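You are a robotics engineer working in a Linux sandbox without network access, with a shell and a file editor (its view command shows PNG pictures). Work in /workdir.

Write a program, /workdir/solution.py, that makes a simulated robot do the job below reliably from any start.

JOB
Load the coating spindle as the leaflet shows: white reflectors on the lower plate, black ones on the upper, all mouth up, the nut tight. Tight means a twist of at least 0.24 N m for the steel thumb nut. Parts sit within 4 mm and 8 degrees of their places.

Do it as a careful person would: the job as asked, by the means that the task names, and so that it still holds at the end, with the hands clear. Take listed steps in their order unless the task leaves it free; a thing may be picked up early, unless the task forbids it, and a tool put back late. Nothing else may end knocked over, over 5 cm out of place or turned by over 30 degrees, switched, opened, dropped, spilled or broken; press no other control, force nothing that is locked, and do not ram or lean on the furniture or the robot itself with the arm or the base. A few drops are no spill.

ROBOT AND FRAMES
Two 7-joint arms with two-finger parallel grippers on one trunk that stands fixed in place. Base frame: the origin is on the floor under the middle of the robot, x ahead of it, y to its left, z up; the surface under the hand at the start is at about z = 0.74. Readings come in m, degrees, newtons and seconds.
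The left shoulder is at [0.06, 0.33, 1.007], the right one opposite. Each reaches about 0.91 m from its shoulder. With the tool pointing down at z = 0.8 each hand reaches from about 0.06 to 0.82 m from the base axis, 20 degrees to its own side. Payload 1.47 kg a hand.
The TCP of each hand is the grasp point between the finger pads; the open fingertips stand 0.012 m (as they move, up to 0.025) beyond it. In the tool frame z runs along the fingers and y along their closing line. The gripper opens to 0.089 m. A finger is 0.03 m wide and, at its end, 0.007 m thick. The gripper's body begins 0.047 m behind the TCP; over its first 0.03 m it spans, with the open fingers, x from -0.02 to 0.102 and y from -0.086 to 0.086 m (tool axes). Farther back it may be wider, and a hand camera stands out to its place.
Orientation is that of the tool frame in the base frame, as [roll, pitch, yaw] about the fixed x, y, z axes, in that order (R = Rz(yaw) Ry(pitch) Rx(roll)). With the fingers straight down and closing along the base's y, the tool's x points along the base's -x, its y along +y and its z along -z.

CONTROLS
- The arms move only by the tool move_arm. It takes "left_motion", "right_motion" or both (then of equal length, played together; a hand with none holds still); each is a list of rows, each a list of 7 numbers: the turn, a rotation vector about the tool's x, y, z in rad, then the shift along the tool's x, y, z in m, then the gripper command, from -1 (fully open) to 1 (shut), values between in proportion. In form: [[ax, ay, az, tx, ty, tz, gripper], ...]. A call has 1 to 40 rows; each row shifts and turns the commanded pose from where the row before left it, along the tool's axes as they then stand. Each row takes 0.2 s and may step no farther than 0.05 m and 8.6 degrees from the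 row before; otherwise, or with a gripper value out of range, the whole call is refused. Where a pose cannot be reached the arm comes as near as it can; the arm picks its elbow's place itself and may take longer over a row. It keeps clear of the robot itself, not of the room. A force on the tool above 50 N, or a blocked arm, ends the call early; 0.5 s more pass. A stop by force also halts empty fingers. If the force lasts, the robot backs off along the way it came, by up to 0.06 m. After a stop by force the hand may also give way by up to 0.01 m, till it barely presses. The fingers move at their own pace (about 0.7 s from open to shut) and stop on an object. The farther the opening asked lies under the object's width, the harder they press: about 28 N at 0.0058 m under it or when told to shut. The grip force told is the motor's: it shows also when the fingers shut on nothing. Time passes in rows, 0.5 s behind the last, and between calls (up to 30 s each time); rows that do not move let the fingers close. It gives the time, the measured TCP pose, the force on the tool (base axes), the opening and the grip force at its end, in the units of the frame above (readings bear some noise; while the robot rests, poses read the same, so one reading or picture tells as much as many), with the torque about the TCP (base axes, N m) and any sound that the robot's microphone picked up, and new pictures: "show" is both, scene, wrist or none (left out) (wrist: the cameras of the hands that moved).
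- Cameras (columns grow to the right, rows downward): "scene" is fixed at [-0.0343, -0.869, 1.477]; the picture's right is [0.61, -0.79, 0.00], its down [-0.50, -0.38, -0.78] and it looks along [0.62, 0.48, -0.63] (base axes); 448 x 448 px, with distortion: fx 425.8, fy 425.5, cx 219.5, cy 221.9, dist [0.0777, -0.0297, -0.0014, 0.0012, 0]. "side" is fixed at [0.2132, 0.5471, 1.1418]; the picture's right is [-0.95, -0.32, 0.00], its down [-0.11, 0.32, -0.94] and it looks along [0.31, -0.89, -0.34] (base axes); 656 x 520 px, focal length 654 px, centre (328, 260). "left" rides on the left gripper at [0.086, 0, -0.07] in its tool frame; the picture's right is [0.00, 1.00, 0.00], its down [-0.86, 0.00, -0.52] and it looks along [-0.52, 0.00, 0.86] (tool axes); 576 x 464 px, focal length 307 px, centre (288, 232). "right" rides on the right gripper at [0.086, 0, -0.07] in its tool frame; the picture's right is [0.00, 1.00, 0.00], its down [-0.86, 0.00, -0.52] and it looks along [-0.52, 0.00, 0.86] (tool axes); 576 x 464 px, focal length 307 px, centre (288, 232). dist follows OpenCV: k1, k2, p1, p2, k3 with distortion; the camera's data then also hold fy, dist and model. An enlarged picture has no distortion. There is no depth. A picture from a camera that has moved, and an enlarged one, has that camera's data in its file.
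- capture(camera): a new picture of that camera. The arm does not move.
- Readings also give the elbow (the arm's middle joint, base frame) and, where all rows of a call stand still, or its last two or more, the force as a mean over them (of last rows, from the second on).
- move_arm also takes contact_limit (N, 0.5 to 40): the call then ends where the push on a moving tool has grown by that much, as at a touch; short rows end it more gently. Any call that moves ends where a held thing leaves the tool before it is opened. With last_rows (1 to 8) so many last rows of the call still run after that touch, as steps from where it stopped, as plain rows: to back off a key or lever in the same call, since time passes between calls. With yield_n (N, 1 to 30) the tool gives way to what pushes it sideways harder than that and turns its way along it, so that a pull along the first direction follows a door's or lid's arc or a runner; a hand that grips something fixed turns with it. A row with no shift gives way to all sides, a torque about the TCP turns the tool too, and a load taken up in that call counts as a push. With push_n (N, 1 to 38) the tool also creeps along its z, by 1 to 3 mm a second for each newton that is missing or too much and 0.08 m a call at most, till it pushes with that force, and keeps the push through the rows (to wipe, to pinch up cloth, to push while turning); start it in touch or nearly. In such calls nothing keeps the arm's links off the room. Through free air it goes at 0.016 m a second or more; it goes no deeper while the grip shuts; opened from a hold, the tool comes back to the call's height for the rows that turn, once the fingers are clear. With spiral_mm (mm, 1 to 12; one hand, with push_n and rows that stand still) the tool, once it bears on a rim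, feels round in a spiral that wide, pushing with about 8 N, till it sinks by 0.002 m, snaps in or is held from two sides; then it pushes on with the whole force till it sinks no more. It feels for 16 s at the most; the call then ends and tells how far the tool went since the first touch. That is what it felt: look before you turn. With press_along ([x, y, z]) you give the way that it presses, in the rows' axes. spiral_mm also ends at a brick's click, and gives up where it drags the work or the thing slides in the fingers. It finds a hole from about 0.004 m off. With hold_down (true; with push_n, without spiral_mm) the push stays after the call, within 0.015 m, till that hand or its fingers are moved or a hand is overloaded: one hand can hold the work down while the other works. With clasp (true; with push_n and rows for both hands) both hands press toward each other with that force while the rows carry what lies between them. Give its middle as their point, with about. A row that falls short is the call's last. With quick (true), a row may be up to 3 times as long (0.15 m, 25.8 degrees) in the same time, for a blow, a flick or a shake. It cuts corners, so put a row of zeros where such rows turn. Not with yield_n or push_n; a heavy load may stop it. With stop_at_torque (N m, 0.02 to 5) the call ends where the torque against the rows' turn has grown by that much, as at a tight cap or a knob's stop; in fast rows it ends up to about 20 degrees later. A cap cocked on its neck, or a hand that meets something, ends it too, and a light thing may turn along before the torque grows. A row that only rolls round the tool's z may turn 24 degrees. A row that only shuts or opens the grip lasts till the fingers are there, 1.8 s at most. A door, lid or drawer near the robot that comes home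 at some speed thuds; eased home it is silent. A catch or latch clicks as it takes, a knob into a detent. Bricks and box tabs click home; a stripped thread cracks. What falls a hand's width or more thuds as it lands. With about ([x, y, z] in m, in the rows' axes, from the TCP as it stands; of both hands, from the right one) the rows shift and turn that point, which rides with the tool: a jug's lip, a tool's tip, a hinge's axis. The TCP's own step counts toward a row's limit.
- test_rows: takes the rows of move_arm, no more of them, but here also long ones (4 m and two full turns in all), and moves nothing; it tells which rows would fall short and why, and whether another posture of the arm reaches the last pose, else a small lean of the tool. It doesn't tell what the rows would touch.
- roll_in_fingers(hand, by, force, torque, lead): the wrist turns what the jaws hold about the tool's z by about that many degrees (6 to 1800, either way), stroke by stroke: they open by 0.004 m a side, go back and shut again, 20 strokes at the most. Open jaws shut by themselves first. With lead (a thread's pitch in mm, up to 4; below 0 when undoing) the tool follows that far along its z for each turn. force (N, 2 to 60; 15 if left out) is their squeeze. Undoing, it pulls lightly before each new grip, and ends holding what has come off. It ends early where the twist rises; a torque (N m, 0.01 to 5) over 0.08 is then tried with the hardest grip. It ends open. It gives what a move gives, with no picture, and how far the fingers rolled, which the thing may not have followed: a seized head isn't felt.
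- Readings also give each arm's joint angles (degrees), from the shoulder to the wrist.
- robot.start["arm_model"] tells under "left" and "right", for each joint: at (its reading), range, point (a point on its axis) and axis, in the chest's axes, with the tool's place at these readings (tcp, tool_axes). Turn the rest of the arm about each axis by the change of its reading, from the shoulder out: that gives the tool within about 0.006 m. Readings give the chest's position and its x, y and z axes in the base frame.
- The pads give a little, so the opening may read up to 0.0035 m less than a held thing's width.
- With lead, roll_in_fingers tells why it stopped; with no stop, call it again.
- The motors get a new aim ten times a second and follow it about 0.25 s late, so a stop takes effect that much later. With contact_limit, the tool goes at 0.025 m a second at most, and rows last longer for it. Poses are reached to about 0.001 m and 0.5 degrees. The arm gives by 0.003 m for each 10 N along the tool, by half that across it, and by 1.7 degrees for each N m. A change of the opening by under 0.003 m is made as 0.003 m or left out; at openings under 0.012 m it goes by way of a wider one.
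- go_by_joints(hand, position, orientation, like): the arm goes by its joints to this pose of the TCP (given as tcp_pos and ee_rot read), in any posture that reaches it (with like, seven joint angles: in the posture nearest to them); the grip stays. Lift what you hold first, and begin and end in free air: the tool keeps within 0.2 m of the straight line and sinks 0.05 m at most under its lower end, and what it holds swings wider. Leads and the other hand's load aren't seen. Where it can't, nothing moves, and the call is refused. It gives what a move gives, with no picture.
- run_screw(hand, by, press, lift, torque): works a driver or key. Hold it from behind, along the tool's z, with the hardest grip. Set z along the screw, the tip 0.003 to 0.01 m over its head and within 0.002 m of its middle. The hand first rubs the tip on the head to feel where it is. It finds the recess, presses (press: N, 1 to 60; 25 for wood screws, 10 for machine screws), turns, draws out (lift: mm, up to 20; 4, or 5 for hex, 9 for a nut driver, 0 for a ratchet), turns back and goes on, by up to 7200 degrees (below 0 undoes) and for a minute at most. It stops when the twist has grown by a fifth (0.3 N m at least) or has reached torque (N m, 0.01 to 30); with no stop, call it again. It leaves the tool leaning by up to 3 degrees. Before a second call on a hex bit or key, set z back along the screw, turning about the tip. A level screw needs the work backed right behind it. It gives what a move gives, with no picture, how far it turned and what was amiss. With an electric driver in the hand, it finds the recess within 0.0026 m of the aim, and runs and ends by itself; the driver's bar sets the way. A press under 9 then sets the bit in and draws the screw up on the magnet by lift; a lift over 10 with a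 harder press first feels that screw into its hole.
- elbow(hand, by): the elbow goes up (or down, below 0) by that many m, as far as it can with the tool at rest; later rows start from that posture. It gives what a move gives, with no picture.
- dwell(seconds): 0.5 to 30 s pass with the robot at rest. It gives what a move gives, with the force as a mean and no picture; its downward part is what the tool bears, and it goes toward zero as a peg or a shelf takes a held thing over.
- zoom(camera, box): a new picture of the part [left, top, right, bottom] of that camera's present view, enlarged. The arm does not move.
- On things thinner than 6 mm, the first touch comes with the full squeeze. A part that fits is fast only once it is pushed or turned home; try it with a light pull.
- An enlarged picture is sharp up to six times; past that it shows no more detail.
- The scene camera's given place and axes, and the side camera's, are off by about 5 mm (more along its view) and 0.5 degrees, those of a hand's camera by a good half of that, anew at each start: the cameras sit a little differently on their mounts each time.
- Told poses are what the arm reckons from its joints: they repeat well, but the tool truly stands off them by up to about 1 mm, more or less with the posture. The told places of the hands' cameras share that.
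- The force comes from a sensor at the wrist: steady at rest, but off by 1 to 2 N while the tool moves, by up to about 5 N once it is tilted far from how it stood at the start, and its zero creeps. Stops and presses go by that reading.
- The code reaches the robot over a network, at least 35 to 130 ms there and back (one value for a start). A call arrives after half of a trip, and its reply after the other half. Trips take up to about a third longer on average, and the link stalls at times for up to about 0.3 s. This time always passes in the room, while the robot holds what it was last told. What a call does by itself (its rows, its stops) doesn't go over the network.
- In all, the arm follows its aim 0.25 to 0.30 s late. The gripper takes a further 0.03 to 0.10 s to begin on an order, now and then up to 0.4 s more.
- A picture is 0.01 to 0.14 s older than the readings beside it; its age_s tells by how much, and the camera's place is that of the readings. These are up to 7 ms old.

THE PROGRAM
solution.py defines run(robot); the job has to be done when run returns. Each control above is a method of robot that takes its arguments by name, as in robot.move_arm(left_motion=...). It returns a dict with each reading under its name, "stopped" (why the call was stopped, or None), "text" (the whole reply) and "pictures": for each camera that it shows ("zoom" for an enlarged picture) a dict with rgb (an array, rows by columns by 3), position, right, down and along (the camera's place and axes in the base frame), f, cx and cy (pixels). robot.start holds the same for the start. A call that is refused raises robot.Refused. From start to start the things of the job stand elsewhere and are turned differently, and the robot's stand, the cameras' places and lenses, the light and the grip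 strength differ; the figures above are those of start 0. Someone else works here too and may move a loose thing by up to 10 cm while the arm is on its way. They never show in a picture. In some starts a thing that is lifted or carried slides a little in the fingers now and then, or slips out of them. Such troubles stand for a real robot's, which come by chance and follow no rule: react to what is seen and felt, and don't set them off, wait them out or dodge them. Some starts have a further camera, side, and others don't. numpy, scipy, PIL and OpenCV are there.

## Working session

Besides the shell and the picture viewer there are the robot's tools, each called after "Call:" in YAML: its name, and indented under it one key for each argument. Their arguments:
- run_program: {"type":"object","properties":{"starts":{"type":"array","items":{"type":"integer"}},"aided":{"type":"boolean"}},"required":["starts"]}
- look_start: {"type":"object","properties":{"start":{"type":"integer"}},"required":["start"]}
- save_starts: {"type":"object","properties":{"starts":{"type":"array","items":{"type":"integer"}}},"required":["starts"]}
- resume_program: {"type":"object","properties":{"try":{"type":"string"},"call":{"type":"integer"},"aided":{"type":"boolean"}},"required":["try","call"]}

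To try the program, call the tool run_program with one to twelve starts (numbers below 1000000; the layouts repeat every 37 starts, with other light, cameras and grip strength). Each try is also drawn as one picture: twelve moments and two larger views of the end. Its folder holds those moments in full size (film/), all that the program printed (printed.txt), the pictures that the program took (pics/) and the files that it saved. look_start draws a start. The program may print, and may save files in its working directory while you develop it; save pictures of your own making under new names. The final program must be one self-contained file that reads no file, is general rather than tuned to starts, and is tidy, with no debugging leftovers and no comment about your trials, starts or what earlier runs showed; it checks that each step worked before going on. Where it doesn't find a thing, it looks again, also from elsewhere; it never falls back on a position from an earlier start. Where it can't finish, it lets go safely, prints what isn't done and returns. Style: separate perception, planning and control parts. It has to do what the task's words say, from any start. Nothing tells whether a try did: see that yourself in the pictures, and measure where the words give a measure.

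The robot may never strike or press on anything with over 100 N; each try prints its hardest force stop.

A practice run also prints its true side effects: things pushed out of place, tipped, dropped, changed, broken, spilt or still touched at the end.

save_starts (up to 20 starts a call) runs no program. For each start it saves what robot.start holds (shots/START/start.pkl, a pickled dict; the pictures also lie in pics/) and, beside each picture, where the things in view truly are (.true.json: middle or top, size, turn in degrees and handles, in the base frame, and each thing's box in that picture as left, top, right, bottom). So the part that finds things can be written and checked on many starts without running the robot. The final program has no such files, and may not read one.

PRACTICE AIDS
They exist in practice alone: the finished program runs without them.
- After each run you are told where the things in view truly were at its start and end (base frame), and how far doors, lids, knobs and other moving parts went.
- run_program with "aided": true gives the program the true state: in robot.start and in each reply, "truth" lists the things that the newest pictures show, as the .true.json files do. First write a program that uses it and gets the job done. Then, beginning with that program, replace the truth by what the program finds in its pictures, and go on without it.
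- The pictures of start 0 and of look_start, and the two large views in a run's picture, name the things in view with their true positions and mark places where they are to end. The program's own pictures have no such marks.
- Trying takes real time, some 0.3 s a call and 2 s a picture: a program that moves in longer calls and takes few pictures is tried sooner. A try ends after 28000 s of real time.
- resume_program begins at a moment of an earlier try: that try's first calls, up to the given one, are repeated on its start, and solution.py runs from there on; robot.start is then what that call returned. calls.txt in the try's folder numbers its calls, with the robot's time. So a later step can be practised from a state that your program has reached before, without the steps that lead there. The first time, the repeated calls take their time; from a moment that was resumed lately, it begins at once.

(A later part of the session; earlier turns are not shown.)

```bash
cd /workdir; cat src/a_geometry.py src/a2_shapes.py src/a3_parts.py
```

```text
"""Load the coating spindle in the order of its leaflet.

The file has four parts: geometry (frames and the shapes of the parts), perception, planning, and
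control (the arm's moves and the job itself). Lengths are in metres and angles in degrees, except
that the shapes are written in millimetres and joint vectors are in radians.
"""
from contextlib import suppress
from copy import copy
from dataclasses import dataclass, field, replace
from functools import lru_cache

import cv2
import numpy as np
from scipy.optimize import least_squares
from scipy.spatial.transform import Rotation

# ======================================================================================== geometry

MM = 1e-3
UP = np.array([0.0, 0.0, 1.0])


def turn(axis, degrees):
    return Rotation.from_euler(axis, degrees, degrees=True).as_matrix()


def wrap(degrees, period=360.0):
    return (degrees + period / 2) % period - period / 2


def bearing(vector):
    return float(np.degrees(np.arctan2(vector[1], vector[0])))


def toward(degrees):
    angle = np.radians(degrees)
    return np.stack([np.cos(angle), np.sin(angle), 0 * angle], -1)


@dataclass(frozen=True)
class Frame:
    """A place p and an orientation R."""
    p: np.ndarray
    R: np.ndarray = field(default_factory=lambda: np.eye(3))

    def __matmul__(self, other):
        return Frame(self.apply(other.p), self.R @ other.R)

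    def apply(self, points):
        return np.asarray(points) @ self.R.T + self.p

    def local(self, points):
        return (np.asarray(points) - self.p) @ self.R

    def inverse(self):
        return Frame(-self.R.T @ self.p, self.R.T)

    def shifted(self, by):
        return Frame(self.p + by, self.R)

    def nudged(self, step):
        """Shifted by step[:3] and turned about its own origin by the rotation vector step[3:]."""
        return Frame(self.p + step[:3], Rotation.from_rotvec(step[3:6]).as_matrix() @ self.R)

    @property
    def lean(self):
        return float(np.degrees(np.arccos(np.clip(self.R[2, 2], -1, 1))))

    @property
    def yaw(self):
        return bearing(self.R[:, 0])


ORIGIN = Frame(np.zeros(3))


def angle_between(a, b):
    return float(np.degrees(np.arccos(np.clip((np.trace(a.R @ b.R.T) - 1) / 2, -1, 1))))


def tool_axes(heading, tilt, roll=0.0):
    """The tool with its camera toward heading, and its fingers tilted that way from straight down."""
    angles = np.stack(np.broadcast_arrays(180.0 + roll, -np.asarray(tilt), heading), -1)
    return Rotation.from_euler("xyz", angles, degrees=True).as_matrix()


def attitude(R):
    """The heading, the tilt and the roll of the tool."""
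    roll, pitch, heading = Rotation.from_matrix(R).as_euler("xyz", degrees=True)
    return heading, -pitch, wrap(roll - 180)

def circle(radius, z, centre=(0.0, 0.0)):
    """Points and tangents of a level circle."""
    angle = np.linspace(0, 2 * np.pi, int(np.clip(radius * 3, 24, 96)), endpoint=False)
    out = np.c_[np.cos(angle), np.sin(angle), 0 * angle]
    return np.array([*centre, z]) + radius * out, np.cross(UP, out)


def segment(a, b, count=8):
    """Points and tangents of a straight edge, without its ends."""
    a, b = np.array(a, float), np.array(b, float)
    return a + np.linspace(0.12, 0.88, count)[:, None] * (b - a), np.tile((b - a) / np.linalg.norm(b - a), (count, 1))


def square(side, z):
    corners = [(x * side / 2, y * side / 2, z) for x, y in ((1, 1), (-1, 1), (-1, -1), (1, -1))]
    return [segment(corners[i - 1], corners[i]) for i in range(4)]


class Shape:
    """A turned part: its half section (radius, height), the edges that show in pictures, and its smooth walls."""
    GRID = 10

    def __init__(self, section, edges, walls=()):
        self.section, self.walls = np.array(section) * MM, np.array(walls).reshape(-1, 2, 2) * MM
        self.radius, self.height = self.section.max(0)
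        self.middle = self.height / 2 * UP
        self.points = np.vstack([points for points, _ in edges]) * MM
        self.tangents = np.vstack([tangents for _, tangents in edges])
        cells = np.round(np.array(section) * self.GRID).astype(np.int32)
        solid = cv2.fillPoly(np.zeros(cells.max(0)[::-1] + 3, np.uint8), [cells], 1)
        self.solid = cv2.erode(solid, np.ones((3, 3), np.uint8)).astype(bool)

    def edges(self, eye):
        """Points and tangents of the edges and of the walls' outlines that show, all in the part's own frame."""
        edges = [(self.points, self.tangents)]
        for (r0, z0), (r1, z1) in self.walls:
            grazing = (r0 + (eye[2] - z0) * (r1 - r0) / (z1 - z0)) / (np.hypot(*eye[:2]) + 1e-9)
            for side in (-1, 1) if abs(grazing) < 0.95 else ():
                out = toward(bearing(eye) + side * np.degrees(np.arccos(grazing)))
                edges.append(segment(r0 * out + z0 * UP, r1 * out + z1 * UP, int((z1 - z0) / (2 * MM)) + 1))
        points, tangents = (np.vstack(each) for each in zip(*edges))
        shown = ~self.hides(points, eye)
        return points[shown], tangents[shown]

    def depth(self, lean):
        """How far the part reaches below its origin when it leans that much."""
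        lean = np.radians(np.asarray(lean))[..., None]
        return (self.section[:, 0] * np.abs(np.sin(lean)) - self.section[:, 1] * np.cos(lean)).max(-1)

    def hides(self, points, eye):
        """Which of the points the part hides from the eye, all in the part's own frame."""
        rays = (eye - points) / np.linalg.norm(eye - points, axis=1, keepdims=True)
        steps = np.r_[np.geomspace(0.5, 4, 8), np.arange(5.5, 160, 1.5)]
        along = (points[:, None] / MM + steps[:, None] * rays[:, None]) * self.GRID
        r = np.minimum(np.hypot(along[..., 0], along[..., 1]).round().astype(int), self.solid.shape[1] - 1)
        z = np.clip(along[..., 2].round().astype(int), -1, self.solid.shape[0] - 1)
        return self.solid[z, r].any(1)


PEGS = np.array([(40, 40, 13), (40, -40, 13), (-40, 40, 13), (-40, -40, 13)]) * MM
PEG_EDGES = [circle(r, z, peg[:2] / MM) for peg in PEGS for r, z in ((7, 22), (8.5, 20.5))]
SPINDLE_SECTION = [(0, 0), (62, 0), (62, 14), (60, 16), (5, 16), (5, 105.5), (4, 112), (4, 149.6), (3, 151), (0, 151)]
TIP = Shape(SPINDLE_SECTION, [circle(3, 151), circle(4, 149.6)])
SHAFT = Shape(SPINDLE_SECTION, [circle(3, 151), circle(4, 149.6), *square(10.1, 105.5)])
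PEG = Shape([(0, 0), (8.5, 0), (8.5, 7.5), (7, 9), (0, 9)], [circle(7, 9), circle(8.5, 7.5), circle(8.5, 0.1)])
REFLECTOR = Shape([(9, 0), (11.3, 0), (11.8, 0.8), (11.8, 6.5), (19.5, 15), (25.9, 25.2), (25.9, 32.6), (25.4, 33),
                   (23.4, 33), (22.6, 26), (9, 6.9)],
                  [circle(25.8, 32.8), circle(23.4, 33), circle(25.9, 25.2), circle(9, 6.9), circle(9, 0.7),
                   circle(11.8, 0.7)],
                  [((11.8, 0.8), (11.8, 6.5)), ((11.8, 6.5), (19.5, 15)), ((19.5, 15), (25.9, 25.2)),
                   ((25.9, 25.2), (25.9, 32.6))])
PLATE_SECTION = [(0, 0), (13, 0), (13, 10), (74, 10), (74, 13), (13, 13), (13, 27), (0, 27)]
ROUND_PLATE = Shape(PLATE_SECTION, [circle(74, 13), circle(13, 27), circle(74, 10), circle(13, 0)])


@dataclass(frozen=True, eq=False)
class Kind:
    """A kind of part; its frame has the origin in the middle of its foot and z up. In millimetres."""
    name: str
    count: int
    shape: Shape
    outline: tuple  # radius and height of the circle by which it is spotted
    columns: tuple  # (x, y, radius, top) of upright cylinders that enclose it
    band: tuple = ()  # width, lower and upper end of the wall by which it is held
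    grip: tuple = ()  # when it stands upright: lowest height of the fingertips, how far over that they cross its axis
    rests: tuple = ()  # the leans in which it comes to rest, each with the slant from which it falls into that lean

    @property
    def width(self):
        return self.band[0] * MM

    @property
    def opening(self):
        """The opening at which the fingers stand just clear of it."""
        return self.width + 14 * MM

    @property
    def pinch(self):
        return (self.band[1] + self.band[2]) / 2 * MM * UP

    @property
    def round_shape(self):
        """Its shape without what changes as it turns about its axis."""
        return ROUND_PLATE if self is PLATE else self.shape

    @property
    def reversible(self):
        return self in (SPACER, RING)


SPINDLE = Kind("spindle", 1, Shape(SPINDLE_SECTION, [circle(62, 14), circle(60, 16), circle(62, 0)]),
               outline=(61.5, 14.5), columns=((0, 0, 62, 16), (0, 0, 7.2, 108), (0, 0, 4, 151)))
PLATE = Kind("tier plate", 2, Shape(PLATE_SECTION, [circle(74, 13), circle(13, 27), *square(10.9, 27), *PEG_EDGES]),
             outline=(74, 13), columns=((0, 0, 74, 13), (0, 0, 13, 27), *((*peg[:2] / MM, 8.5, 22) for peg in PEGS)),
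             band=(26, 13, 27), grip=(14.7, 3), rests=((0, 6),))
SPACER = Kind("brass spacer", 2,
              Shape([(7.7, 1), (8.7, 0), (11.4, 0), (12, 0.6), (12, 21.4), (11.4, 22), (8.7, 22), (7.7, 21)],
                    [circle(12, 21.4), circle(8.7, 22), circle(7.7, 21), circle(12, 0.6), circle(8.7, 0)],
                    [((12, 0.6), (12, 21.4))]),
              outline=(12, 21.4), columns=((0, 0, 12, 22),),
              band=(24, 1, 21), grip=(4, 4), rests=((0, 22), (90, 20)))
WHITE = Kind("white reflector", 4, REFLECTOR, outline=(25.8, 32.8), columns=((0, 0, 26, 33),),
             band=(52, 25, 33), grip=(12, 12), rests=((0, 10), (70, 32), (180, 20)))
BLACK = replace(WHITE, name="black reflector")
SHIELD = Kind("shield disc", 1,
              Shape([(4.4, 0), (45, 0), (45, 1.6), (44.6, 2), (13, 2), (13, 13.4), (12.4, 14), (4.4, 14)],
                    [circle(45, 1.6), circle(12.7, 13.7), circle(4.4, 14), circle(4.4, 0)]),
              outline=(45, 1.6), columns=((0, 0, 45, 2), (0, 0, 13, 14)),
              band=(26, 2, 13.5), grip=(3.4, 2.5), rests=((0, 15),))
RING = Kind("lot ring", 1,
            Shape([(4.5, 1), (5.5, 0), (16.5, 0), (17, 0.5), (17, 9.5), (16.5, 10), (5.5, 10), (4.5, 9)],
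                  [circle(17, 9.5), circle(5.5, 10), circle(4.5, 9), circle(17, 0.5), circle(5.5, 0)],
                  [((17, 0.5), (17, 9.5))]),
            outline=(17, 9.5), columns=((0, 0, 17, 10),),
            band=(34, 0.5, 9.5), grip=(1.5, 2), rests=((0, 40), (90, 8)))
NUT = Kind("thumb nut", 1,
           Shape([(4.15, 1), (5.2, 0), (9, 0), (9, 4.5), (15.5, 4.5), (15.5, 14), (4.15, 14)],
                 [circle(15.4, 13.8), circle(4.15, 14), circle(15.5, 4.5), circle(8.9, 0.2), circle(4.6, 0.5)],
                 [((15.5, 4.5), (15.5, 14)), ((9, 0), (9, 4.5))]),
           outline=(15.4, 13.8), columns=((0, 0, 16, 14),),
           band=(31.5, 4.5, 14), grip=(3.5, 2.5), rests=((0, 32), (90, 12), (180, 30)))
KINDS = (SPINDLE, PLATE, SPACER, WHITE, BLACK, SHIELD, RING, NUT)

# The leaflet's steps: each part, the height of its foot on the spindle in millimetres, and its peg if it has one.
STEPS = [(PLATE, 16, None), (SPACER, 43, None), *((WHITE, 29, peg) for peg in range(4)),
         (PLATE, 65, None), (SPACER, 92, None), *((BLACK, 78, peg) for peg in range(4)),
         (SHIELD, 114, None), (RING, 128, None), (NUT, 138, None)]
THREAD_START = 8.5 * MM  # how high over its seat the nut stands when it meets the thread


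@dataclass(eq=False)
class Part:
    kind: Kind
    pose: Frame
    score: float = 1.0
    sightings: list = field(default_factory=list)
    tried: list = field(default_factory=list)  # the headings from which the hand has come for it

    @property
    def middle(self):
        return self.pose.apply(self.kind.shape.middle)

    @property
    def bottom(self):
        return self.pose.p[2] - self.kind.shape.depth(self.pose.lean)

    def distance(self, point):
        return float(np.linalg.norm((self.middle - point)[:2]))

    def overlaps(self, other):
        return self.distance(other.middle) < self.kind.shape.radius + other.kind.shape.radius - 8 * MM

    def columns(self):
        """(x, y, radius, top) in the base frame."""
        if self.pose.lean > 5:
            points = self.pose.apply(self.kind.shape.points)
            return np.array([[*self.middle[:2], np.hypot(*(points - self.middle).T[:2]).max(), points[:, 2].max()]])
        local = np.array(self.kind.columns, float) * MM
        tops = self.pose.apply(local[:, [0, 1, 3]])
        return np.c_[tops[:, :2], local[:, 2], tops[:, 2]]

    def hides(self, points, eye):
        return self.kind.shape.hides(self.pose.local(points), self.pose.local(eye))


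FULL_OPENING = 0.0887


def fingertip(opening):
    """How far the fingertips stand beyond the TCP; they swing on links."""
    return (np.sqrt(55 ** 2 - (opening / MM / 2 - 8.9) ** 2) - 30) * MM


def hand_boxes(opening):
    """Boxes (lowest corner, highest corner) that enclose the hand, in the tool frame; fingers first."""
    half, tip = opening / MM / 2, fingertip(opening) / MM
    knuckle_y, knuckle_z = 56 + 0.7 * half, -38 - 0.66 * half
    finger = [((-15.5, half, tip - 46), (15.5, half + 7, tip)),
              ((-9, half, tip - 50), (9, half + 14, tip - 10)),
              ((-15, min(half, 13), tip - 72), (15, half + 22, tip - 39)),
              ((-9, half, knuckle_z - 22), (9, knuckle_y, knuckle_z + 12))]
    fingers = finger + [((a[0], -b[1], a[2]), (b[0], -a[1], b[2])) for a, b in finger]
    body = [((-24, -50, -62), (24, 50, -47)), ((-29, -52, -90), (29, 52, -62)), ((-38, -50, -200), (38, 50, -90))]
    fittings = [((-57, -18, -122), (-29, 18, -80)), ((71, -17, -97), (103, 17, -59)), ((38, -7, -135), (80, 7, -96))]
    return np.array(fingers + body + fittings) * MM


@dataclass
class Hand:
    """The hand at one moment, with what it holds."""
    pose: Frame
    opening: float
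    held: Part = None

    def hides(self, points, eye):
        boxes = hand_boxes(self.opening)[:8]
        start, rays = self.pose.local(eye), self.pose.local(points) - self.pose.local(eye)
        rays = np.where(np.abs(rays) < 1e-9, 1e-9, rays)[:, None]
        low, high = (boxes[:, 0] - 1.5 * MM - start) / rays, (boxes[:, 1] + 1.5 * MM - start) / rays
        enter, leave = np.minimum(low, high).max(2), np.maximum(low, high).min(2)
        hidden = ((enter < leave) & (enter < 1) & (leave > 0)).any(1)
        return hidden | self.held.hides(points, eye) if self.held else hidden



LEAFLET_WIDTH, LEAFLET_DEPTH, LEAFLET_HEIGHT, LEAFLET_SLOPE = 0.436, 0.2, 0.27, np.tan(np.radians(59))


class Scene:
    """What stands on the table. All of it counts as solid from its top down to the table."""

    def __init__(self, table):
        self.table = table
        self.unseen = SHAFT.height  # how high things may stand that aren't known yet
        self.leaflet = None
        self.spindle = None
        self.loaded = []
        self.loose = []
        self.blocked = []  # places of the table where a part couldn't be put down

    def changed(self, without=(), loaded=()):
        other = copy(self)
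        other.loose = [part for part in self.loose if part not in without]
        other.loaded = [part for part in self.loaded if part not in without] + list(loaded)
        return other

    def next_seat(self):
        """The kind of part that the leaflet asks for next, and the pose in which it is to sit."""
        kind, height, peg = STEPS[len(self.loaded)]
        if peg is None:
            return kind, self.spindle.pose.shifted(height * MM * UP)
        plate = [part for part in self.loaded if part.kind is PLATE][-1]
        return kind, Frame(plate.pose.apply(PEGS[peg]))

    def missing(self):
        """The kinds of which fewer parts are known than the leaflet asks for."""
        return [kind for kind in KINDS[1:] if sum(part.kind is kind for part in self.loose + self.loaded) < kind.count]

    def fixtures(self):
        return [self.spindle] + self.loaded if self.spindle else []

    def ground(self, points, margin, parts=None):
        """The height of what stands under each point or within the margin beside it."""
        x, y = points[..., 0].astype(np.float32), points[..., 1].astype(np.float32)
        height = np.zeros_like(x)
        if self.leaflet:
            u, v = np.moveaxis(self.leaflet.local(points)[..., :2], -1, 0)
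            over = (u > -margin) & (u < LEAFLET_DEPTH + margin) & (np.abs(v) < LEAFLET_WIDTH / 2 + margin)
            height[over] = self.table + np.minimum((u[over] + margin / 2) * LEAFLET_SLOPE, LEAFLET_HEIGHT)
        low, high = np.array([x.min(), y.min()]) - margin, np.array([x.max(), y.max()]) + margin
        for part in self.fixtures() + self.loose if parts is None else parts:
            if part.distance(np.r_[np.clip(part.pose.p[:2], low, high), 0]) < part.kind.shape.radius:
                for cx, cy, radius, top in part.columns().astype(np.float32):
                    over = (x - cx) ** 2 + (y - cy) ** 2 < (radius + margin) ** 2
                    height[over] = np.maximum(height[over], top)
        return height

    def lift(self, points, margin):
        """By how much each set of points has to rise to clear all things by the margin (below 0: it does)."""
        return (self.ground(points, margin) + margin - points[..., 2]).max(-1)

    def lift_over_all(self, points, margin):
        """The same, also counting things that may stand anywhere unseen."""
        return np.maximum(self.lift(points, margin), self.table + self.unseen + margin - points[..., 2].min(-1))

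    def is_free(self, place):
        """Whether neither the spindle nor the leaflet stands there."""
        return self.ground(place[None], 0.0, self.fixtures()[:1])[0] == 0

    def hides(self, points, eye, parts=None, margin=0.0):
        """Which points the leaflet or the parts hide from the eye; unless told, the spindle and its load."""
        rays = points[:, None] + np.linspace(0.01, 0.8, 40)[:, None] ** 1.5 * (eye - points)[:, None]
        return (self.ground(rays, margin, parts or self.fixtures()) > rays[..., 2]).any(1)
```

```bash
cd /workdir; cat src/b_view.py src/b2_spot.py
```

```text
# ====================================================================================== perception

@dataclass
class Camera:
    """A pinhole camera on a hand. Pixel (0, 0) is the middle of the first pixel."""
    pose: Frame
    f: float
    centre: np.ndarray
    size: np.ndarray
    hand: Hand

    def project(self, points):
        local = self.pose.local(points)
        return self.f * local[..., :2] / np.maximum(local[..., 2:], MM) + self.centre

    def scale(self, point):
        """Pixels to the metre at that point."""
        return self.f / max(self.pose.local(point)[2], 0.02)

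    def normals(self, points, tangents):
        step = self.project(points + 0.1 * MM * tangents) - self.project(points)
        return step[:, ::-1] * [1, -1] / (np.linalg.norm(step, axis=1, keepdims=True) + 1e-9)

    def shows(self, points, border=3):
        """Which points lie inside the picture and not behind the fingers."""
        pixels = self.project(points)
        inside = ((pixels > border) & (pixels < self.size - 1 - border)).all(1)
        return inside & ~self.hand.hides(points, self.pose.p)


class View(Camera):
    """A picture, with the camera that took it."""

    def __init__(self, picture, hand, mount_error):
        self.rgb = np.asarray(picture["rgb"], np.uint8)
        axes = Rotation.from_matrix(np.c_[picture["right"], picture["down"], picture["along"]]).as_matrix()
        self.told = Frame(np.array(picture["position"]), axes)
        super().__init__(self.told @ ORIGIN.nudged(mount_error), picture["f"],
                         np.array([picture["cx"], picture["cy"]]) - 0.5, np.array(self.rgb.shape[1::-1]), hand)
        self.table_colour = np.median(self.rgb[:self.size[1] * 5 // 8:4, ::4].reshape(-1, 3), axis=0)
        self.gradients = {}

    def shrunk(self, factor):
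        view = copy(self)
        view.rgb, view.gradients = cv2.resize(self.rgb, None, fx=factor, fy=factor, interpolation=cv2.INTER_AREA), {}
        view.f, view.centre, view.size = self.f * factor, (self.centre + 0.5) * factor - 0.5, np.array(view.rgb.shape[1::-1])
        return view

    def edge_strength(self, pixels, normals, blur, levelled=False):
        """The change of colour across the normals: in units of the grain, or levelled to 0..1."""
        if blur not in self.gradients:
            smooth = cv2.GaussianBlur(np.sqrt(self.rgb.astype(np.float32)), (0, 0), blur)
            dx, dy = cv2.Sobel(smooth, -1, 1, 0), cv2.Sobel(smooth, -1, 0, 1)
            grain = np.percentile(np.linalg.norm(dx[::3, ::3], axis=2), 40) + 0.03 / blur
            strongest = cv2.dilate(np.sqrt((dx * dx + dy * dy).sum(2)), np.ones((5, 5)))
            self.gradients[blur] = dx / grain, dy / grain, strongest / grain
        dx, dy, strongest = (cv2.remap(image, pixels.astype(np.float32), None, cv2.INTER_LINEAR)
                             for image in self.gradients[blur])
        strength = np.linalg.norm(dx * normals[..., :1] + dy * normals[..., 1:], axis=-1)
        return (strength / (strongest + 3)) ** 2 if levelled else strength

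    def tint(self, points):
        """The colour at the points against the table's, in logarithms: brightness and yellowness."""
        pixels = self.project(points[self.shows(points)]).round().astype(int)
        if len(pixels) < len(points) / 3:
            return np.nan, np.nan
        colour = np.log((np.median(self.rgb[pixels[:, 1], pixels[:, 0]], axis=0) + 6) / (self.table_colour + 6))
        return colour.mean(), colour[0] - colour[2]


def visible_edges(view, shape, pose):
    """The shape's edge points that the view shows, in the shape's frame, and the edges' normals in the picture."""
    points, tangents = shape.edges(pose.local(view.pose.p))
    shown = view.shows(pose.apply(points))
    return points[shown], view.normals(pose.apply(points[shown]), tangents[shown] @ pose.R.T)


@dataclass
class EdgeMatch:
    """Edge points of a shape, and where one view shows them."""
    view: View
    points: np.ndarray
    pixels: np.ndarray
    normals: np.ndarray
    weights: np.ndarray
    sought: int

    def misses(self, pose):
        """How far, in millimetres, the shape's edges at that pose lie from those in the picture."""
        off = ((self.view.project(pose.apply(self.points)) - self.pixels) * self.normals).sum(1)
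        return off / self.view.scale(pose.p) / MM


def match_edges(view, shape, pose, reach):
    """For each visible edge point, the nearest clear edge of the picture within reach of it."""
    points, normals = visible_edges(view, shape, pose)
    pixels, span = view.project(pose.apply(points)), max(reach * view.scale(pose.p), 1.5)
    offsets = np.linspace(-span, span, 21)
    if not len(points):
        return EdgeMatch(view, points, pixels, normals, np.zeros(0), 0)
    strength = view.edge_strength(pixels[:, None] + offsets[:, None] * normals[:, None], normals[:, None],
                                  0.9 if span < 7 else 1.6)
    left, mid, right = strength[:, :-2], strength[:, 1:-1], strength[:, 2:]
    peaks = np.where((mid > left) & (mid >= right), mid * np.exp(-(offsets[1:-1] / span) ** 2), 0)
    rows, best = np.arange(len(points)), peaks.argmax(1)
    left, mid, right = left[rows, best], mid[rows, best], right[rows, best]
    found = (peaks[rows, best] > 0) & (mid > 3)
    offset = offsets[best + 1] + 0.05 * span * (left - right) / np.minimum(left - 2 * mid + right, -1e-6)
    pixels = pixels + offset[:, None] * normals
    return EdgeMatch(view, points[found], pixels[found], normals[found], (mid / (mid + 8))[found], len(points))


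@dataclass
class Fit:
    """A shape's pose as measured, and how well the picture bears out its visible edges, from 0 to 1."""
    pose: Frame
    score: float
    seen: int


def best_shift(view, shape, pose, reach, axes=np.eye(3)):
    """The pose, shifted within reach along the first two axes, at which most edges meet the picture's."""
    points, normals = visible_edges(view, shape, pose)
    if not len(points):
        return pose, 0.0
    span = reach * view.scale(pose.p)
    steps = np.linspace(-reach, reach, 2 * int(np.clip(span, 3, 14)) + 1)
    shifts = np.stack(np.meshgrid(steps, steps), -1).reshape(-1, 2) @ axes[:, :2].T
    pixels = view.project(pose.apply(points) + shifts[:, None])
    score = view.edge_strength(pixels, normals, 0.9 if span < 16 else 1.6, levelled=True).mean(1)
    return pose.shifted(shifts[score.argmax()]), score.max()


def edge_score(view, shape, pose):
    """How well the picture shows the shape's visible edges at that pose, from 0 to 1."""
    points, normals = visible_edges(view, shape, pose)
    if not len(points):
        return 0.0
    slack = np.linspace(-0.2 * MM, 0.2 * MM, 7)[:, None, None] * view.scale(pose.p)
    pixels = view.project(pose.apply(points)) + slack * normals
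    return float(view.edge_strength(pixels, normals, 0.9, levelled=True).max(0).mean())


def best_yaw(view, shape, pose, reach):
    """The same for a shape with a square's symmetry, which may be turned any way."""
    turned = [Frame(pose.p, pose.R @ turn("z", yaw)) for yaw in range(-45, 45, 3)]
    return max((best_shift(view, shape, each, reach) for each in turned), key=lambda found: found[1])


def fit_shape(views, shape, guess, doubt, reach=1.2 * MM, axes=np.eye(3)):
    """Moves the shape from the guess onto the pictures' edges; the fit is as good as in the worst of them.

    doubt is how far off the guess may be: three shifts along the axes and three turns about them.
    """
    def moved(x):
        return guess.nudged(np.r_[axes @ (x * doubt)[:3], axes @ (x * doubt)[3:]])

    def misses_at(x):
        return np.concatenate([match.misses(moved(x)) for match in matches])

    x = np.zeros(6)
    for width in np.geomspace(reach, 0.5 * MM, 4 + int(reach / MM / 2)):
        matches = [match_edges(view, shape, moved(x), width) for view in views]
        weights = np.concatenate([match.weights for match in matches])
        for _ in range(3):
            misses = misses_at(x)
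            slopes = np.array([misses_at(x + step) - misses for step in 1e-3 * np.eye(6)]) / 1e-3
            trust = 10 * weights / (1 + (misses / (0.5 * width / MM)) ** 2) ** 2
            x = x - np.linalg.solve(slopes * trust @ slopes.T + np.eye(6), slopes * trust @ misses + x)
    return Fit(moved(x), min(edge_score(view, shape, moved(x)) for view in views), min(match.sought for match in matches))


def flatten(view, z, cell):
    """The picture laid flat on the level plane at height z: its grid, its colours and where it shows."""
    eye = view.pose.p
    span = min(1.2 * (eye[2] - z) + 0.05, 0.4)
    steps = np.arange(-span, span, cell)
    grid = np.stack(np.meshgrid(eye[0] + steps, eye[1] + steps, [z]), -1)[:, :, 0]
    blur = max(0.45 * cell * view.f / (eye[2] - z), 0.5)
    colours = cv2.remap(cv2.GaussianBlur(view.rgb.astype(np.float32), (0, 0), blur),
                        view.project(grid).astype(np.float32), None, cv2.INTER_LINEAR, borderMode=cv2.BORDER_REPLICATE)
    coarse = grid[::4, ::4]
    shown = view.shows(coarse.reshape(-1, 3)).reshape(coarse.shape[:2]).astype(np.uint8)
    return grid, colours, cv2.resize(shown, grid.shape[1::-1], interpolation=cv2.INTER_NEAREST) > 0


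def edge_moments(colours, shown, grains):
    """The products of a picture's gradients (xx, yy, xy), levelled where they pass that many times the grain."""
    smooth = cv2.GaussianBlur(np.sqrt(colours), (0, 0), 0.8)
    dx, dy = cv2.Sobel(smooth, -1, 1, 0), cv2.Sobel(smooth, -1, 0, 1)
    xx, yy, xy = (dx * dx).sum(2), (dy * dy).sum(2), (dx * dy).sum(2)
    return np.array([xx, yy, xy]) * shown / (xx + yy + grains * (np.median((xx + yy)[shown]) + 0.003))


def find_circles(view, radius, z):
    """The middles of what may be level circles of that radius and height."""
    cell = max(0.8 * MM, radius / 32)
    grid, colours, shown = flatten(view, z, cell)
    if shown.sum() < 100:
        return []
    xx, yy, xy = edge_moments(colours, shown, 6)
    u, v = np.meshgrid(*[np.arange(-int(radius / cell) - 2, int(radius / cell) + 3)] * 2)
    rim = np.exp(-(np.hypot(u, v) - radius / cell) ** 2)
    rim, angle = rim / rim.sum(), 2 * np.arctan2(v, u)

    def gather(image, kernel):
        return cv2.filter2D(image.astype(np.float32), -1, kernel, borderType=cv2.BORDER_CONSTANT)

    score = gather(xx - yy, rim * np.cos(angle)) + gather(2 * xy, rim * np.sin(angle))
    score /= np.maximum(gather(shown, rim), 0.75)
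    peaks = (score > 0.45) & (score == cv2.dilate(score, np.ones((11, 11))))
    return list(grid[peaks])


def looks_like(view, kind, pose):
    """Whether the colours at that place suit the kind."""
    def tint(radius, z):
        return view.tint(pose.apply(circle(radius, z)[0] * MM))

    if kind is SPINDLE:
        return tint(40, 16)[1] < -0.18
    if kind is PLATE:
        pegs = view.tint(pose.apply((PEGS[:, None] + circle(4, 9)[0] * MM).reshape(-1, 3)))
        return pegs[1] > 0.5 and abs(tint(30, 13)[1]) < 0.35
    if kind is SPACER:
        return tint(10.2, 22)[1] > 0.45 and tint(15, 22)[1] < 0.6 * tint(10.2, 22)[1]
    if kind is RING:
        return min(tint(8, 10)[1], tint(14.5, 10)[1]) > 0.6
    if kind is BLACK:
        return tint(20, 33)[0] < -0.68
    if kind is WHITE:
        return tint(20, 33)[0] >= -0.68 and abs(tint(20, 33)[1]) < 0.35
    top, hole = tint(9, 14), tint(2, 14)
    return abs(top[1]) < 0.35 and top[0] > -0.9 and hole[0] < top[0] - 0.15


UPRIGHT = np.array([5 * MM, 5 * MM, 0.01 * MM, 1e-5, 1e-5, 0.1])


def fit_upright(view, kind, place):
    """A part of that kind standing near that place."""
    pose, _ = best_shift(view, kind.shape, Frame(place), 6 * MM)
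    if kind is PLATE:
        pose, _ = best_yaw(view, kind.shape, pose, 1.5 * MM)
    return fit_shape([view], kind.shape, pose, UPRIGHT)


def fit_shaft(view, guess, reach):
    """The spindle's pose, from the tip of its shaft and the top of its square."""
    corners = [guess.shifted(reach / 2 * np.array([x, y, 0])) for x in (-1, 1) for y in (-1, 1)]
    pose, _ = max((best_shift(view, SHAFT, corner, reach / 2) for corner in corners), key=lambda found: found[1])
    pose, _ = best_yaw(view, SHAFT, pose, 0.6 * MM)
    return fit_shape([view], SHAFT, pose, np.array([2 * MM, 2 * MM, 1.5 * MM, 1e-5, 1e-5, 0.1]), 0.7 * MM)


def fit_mark(view, shape, guess):
    """A peg or the shaft's tip, whose place is roughly known."""
    pose, _ = best_shift(view, shape, guess, (4 if shape is PEG else 1.5) * MM)
    return fit_shape([view], shape, pose, UPRIGHT, 0.6 * MM)


def fit_held(view, kind, guess):
    """The pose of the part in the fingers, which is roughly known."""
    view.hand = replace(view.hand, held=None)
    pose, _ = best_shift(view, kind.shape, guess, 2.5 * MM)
    doubt = np.array([2 * MM, 2 * MM, 2 * MM, 0.02, 0.05, 0.02])
    return fit_shape([view], kind.shape, pose, doubt, 1.0 * MM, view.hand.pose.R)


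def find_held(view, kind, guess):
    """The rough pose of a part that may have slid far along the pads, or swung between them."""
    view.hand = replace(view.hand, held=None)
    axes, pinch = view.hand.pose.R, Frame(np.array([0, 0, kind.shape.height - 5 * MM]))
    swung = [(guess @ pinch).nudged(np.r_[0, 0, 0, np.radians(angle) * axes[:, 1]]) @ pinch.inverse()
             for angle in range(-24, 25, 4)]
    pose, _ = max((best_shift(view, kind.shape, each, 12 * MM, axes[:, ::2]) for each in swung), key=lambda found: found[1])
    return best_yaw(view, kind.shape, pose, 1.5 * MM)[0] if kind is PLATE else pose


def fit_on_thread(view, seat):
    """The nut, somewhere between the shaft's tip and its seat."""
    along_shaft = np.c_[UP, 0.1 * view.pose.R[:, 0]]
    pose, _ = best_shift(view, NUT.shape, seat.shifted(4 * MM * UP), 6 * MM, along_shaft)
    return fit_shape([view], NUT.shape, pose, np.array([0.3 * MM, 0.3 * MM, 3 * MM, 1e-5, 1e-5, 1e-5]), 0.8 * MM)


def in_plain_view(view, scene, kind, place):
    """Whether most of the outline of such a part would show, standing there."""
    outline = place + circle(*kind.outline)[0][::3] * MM
    shown = view.shows(outline)
    return shown.mean() > 0.75 and (shown & ~scene.hides(outline, view.pose.p)).mean() > 0.75


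def spot_parts(view, scene, kinds=KINDS[1:]):
    """The parts that stand upright on the table in this view."""
    found = []
    for kind in kinds:
        radius, height = np.array(kind.outline) * MM
        for middle in find_circles(view, radius, scene.table + height):
            place = middle - height * UP
            if scene.is_free(place) and in_plain_view(view, scene, kind, place):
                fit = fit_upright(view, kind, place)
                if fit.score > 0.36 and looks_like(view, kind, fit.pose):
                    found.append(Part(kind, fit.pose, fit.score))
    kept = []
    for part in sorted(found, key=lambda each: -each.score):
        if not any(part.overlaps(other) for other in kept):
            kept.append(part)
    return kept


def update_scene(scene, view):
    """Brings the loose parts up to date with a view; tells whether any has come or gone."""
    spotted, before = spot_parts(view, scene), list(scene.loose)
    for part in before:
        again = [new for new in spotted if new.kind is part.kind and new.distance(part.pose.p) < 12 * MM]
        if again:
            spotted.remove(again[0])
            part.pose, part.score = again[0].pose, max(part.score, again[0].score)
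            part.sightings.append(Sighting.of(view, part.pose.p + part.kind.outline[1] * MM * UP))
        elif in_plain_view(view, scene, part.kind, part.pose.p):
            fit = fit_upright(view, part.kind, part.pose.p)
            if fit.score < 0.28 or any(new.overlaps(part) for new in spotted):
                scene.loose.remove(part)
                dbg('   GONE', part.kind.name, part.pose.p * 1000, fit.score) #DBG
    for new in spotted:
        if all(new.score > old.score for old in scene.loose if old.overlaps(new)):
            new.sightings.append(Sighting.of(view, new.pose.p + new.kind.outline[1] * MM * UP))
            dbg('   NEW', new.kind.name, new.pose.p * 1000, new.score, [old.kind.name for old in scene.loose if old.overlaps(new)]) #DBG
            scene.loose = [old for old in scene.loose if not old.overlaps(new)] + [new]
    return scene.loose != before


def find_leaflet(views, table):
    """The middle of the leaflet's white lower edge, with x pointing behind it; None if it isn't seen."""
    cell = 2 * MM
    grid = np.stack(np.meshgrid(np.arange(0.4, 1.15, cell), np.arange(-1.0, 0.6, cell), [table]), -1)[:, :, 0]
    steps, counts = np.zeros(grid.shape[:2], np.float32), np.zeros(grid.shape[:2], np.float32)
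    for view in views:
        shown = view.shows(grid[::4, ::4].reshape(-1, 3), 12).reshape(grid[::4, ::4].shape[:2]).astype(np.uint8)
        shown = cv2.resize(shown, grid.shape[1::-1], interpolation=cv2.INTER_NEAREST)
        white = cv2.remap(np.log(view.rgb.min(2) + np.float32(6)), view.project(grid).astype(np.float32), None,
                          cv2.INTER_LINEAR)
        white = np.pad(white, ((0, 0), (6, 2)), mode="edge")
        beyond, before = np.maximum(white[:, 7:-1], white[:, 8:]), np.maximum(white[:, 4:-4], white[:, :-8])
        steps += shown * (np.clip(beyond - before, 0, 0.25) / 0.25 - 0.3)
        counts += shown
    steps /= np.maximum(counts, 1)
    best, leaflet = 0.35, None
    for yaw in np.arange(-20, 20.1, 0.5):
        half = (LEAFLET_WIDTH / 2 / cell * toward(yaw + 90)[:2]).round().astype(int)
        line = cv2.line(np.zeros((241, 241), np.float32), tuple(120 - half), tuple(120 + half), 1)
        score = cv2.filter2D(steps, -1, line / line.sum(), borderType=cv2.BORDER_CONSTANT)
        if score.max() > best:
            best, leaflet = score.max(), Frame(grid.reshape(-1, 3)[score.argmax()], turn("z", yaw))
    return leaflet


@dataclass
class Sighting:
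    """Where a camera, at its told pose, saw a point at a known height."""
    told: Frame
    slope: np.ndarray
    height: float
    doubt: float

    @classmethod
    def of(cls, view, point, height=None):
        local = view.pose.local(point)
        return cls(view.told, local[:2] / local[2], height or point[2], np.hypot(0.25 / view.f, 0.08 * MM / local[2]))


def calibrate(parts):
    """How the camera sits off its told place, from parts seen from several sides; also sets their places."""
    marks = [(i, sighting) for i, part in enumerate(parts) for sighting in part.sightings]
    if not marks:
        return np.zeros(6)
    index = np.array([i for i, _ in marks])
    eyes, axes = np.array([s.told.p for _, s in marks]), np.array([s.told.R for _, s in marks])
    slopes, heights, doubts = (np.array([getattr(s, name) for _, s in marks]) for name in ("slope", "height", "doubt"))
    station = np.unique(eyes.round(3), axis=0, return_inverse=True)[1].ravel()
    places = np.array([part.pose.p[:2] for part in parts])
    mount_doubt = np.r_[[3 * MM] * 3, [np.radians(0.4)] * 3]

    def unpack(x):
        shifts, arm_errors = np.split(x[7:], [2 * len(parts)])
        return x[:6] * mount_doubt, x[6] * MM, shifts.reshape(-1, 2) * 0.02, arm_errors.reshape(-1, 3) * 0.4 * MM

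    def misses(x):
        mount, rise, shifts, arm_errors = unpack(x)
        points = np.c_[(places + shifts)[index], heights + rise]
        local = ORIGIN.nudged(mount).local(np.einsum("ni,nij->nj", points - eyes - arm_errors[station], axes))
        off = ((local[:, :2] / local[:, 2:] - slopes) / doubts[:, None]).ravel()
        return np.r_[2 * np.sign(off) * np.sqrt(np.log1p((off / 2) ** 2)), x]

    mount, _, shifts, _ = unpack(least_squares(misses, np.zeros(7 + 2 * len(parts) + 3 * (station.max() + 1))).x)
    for part, place in zip(parts, places + shifts):
        part.pose = Frame(np.r_[place, part.pose.p[2]], part.pose.R)
    return mount
```

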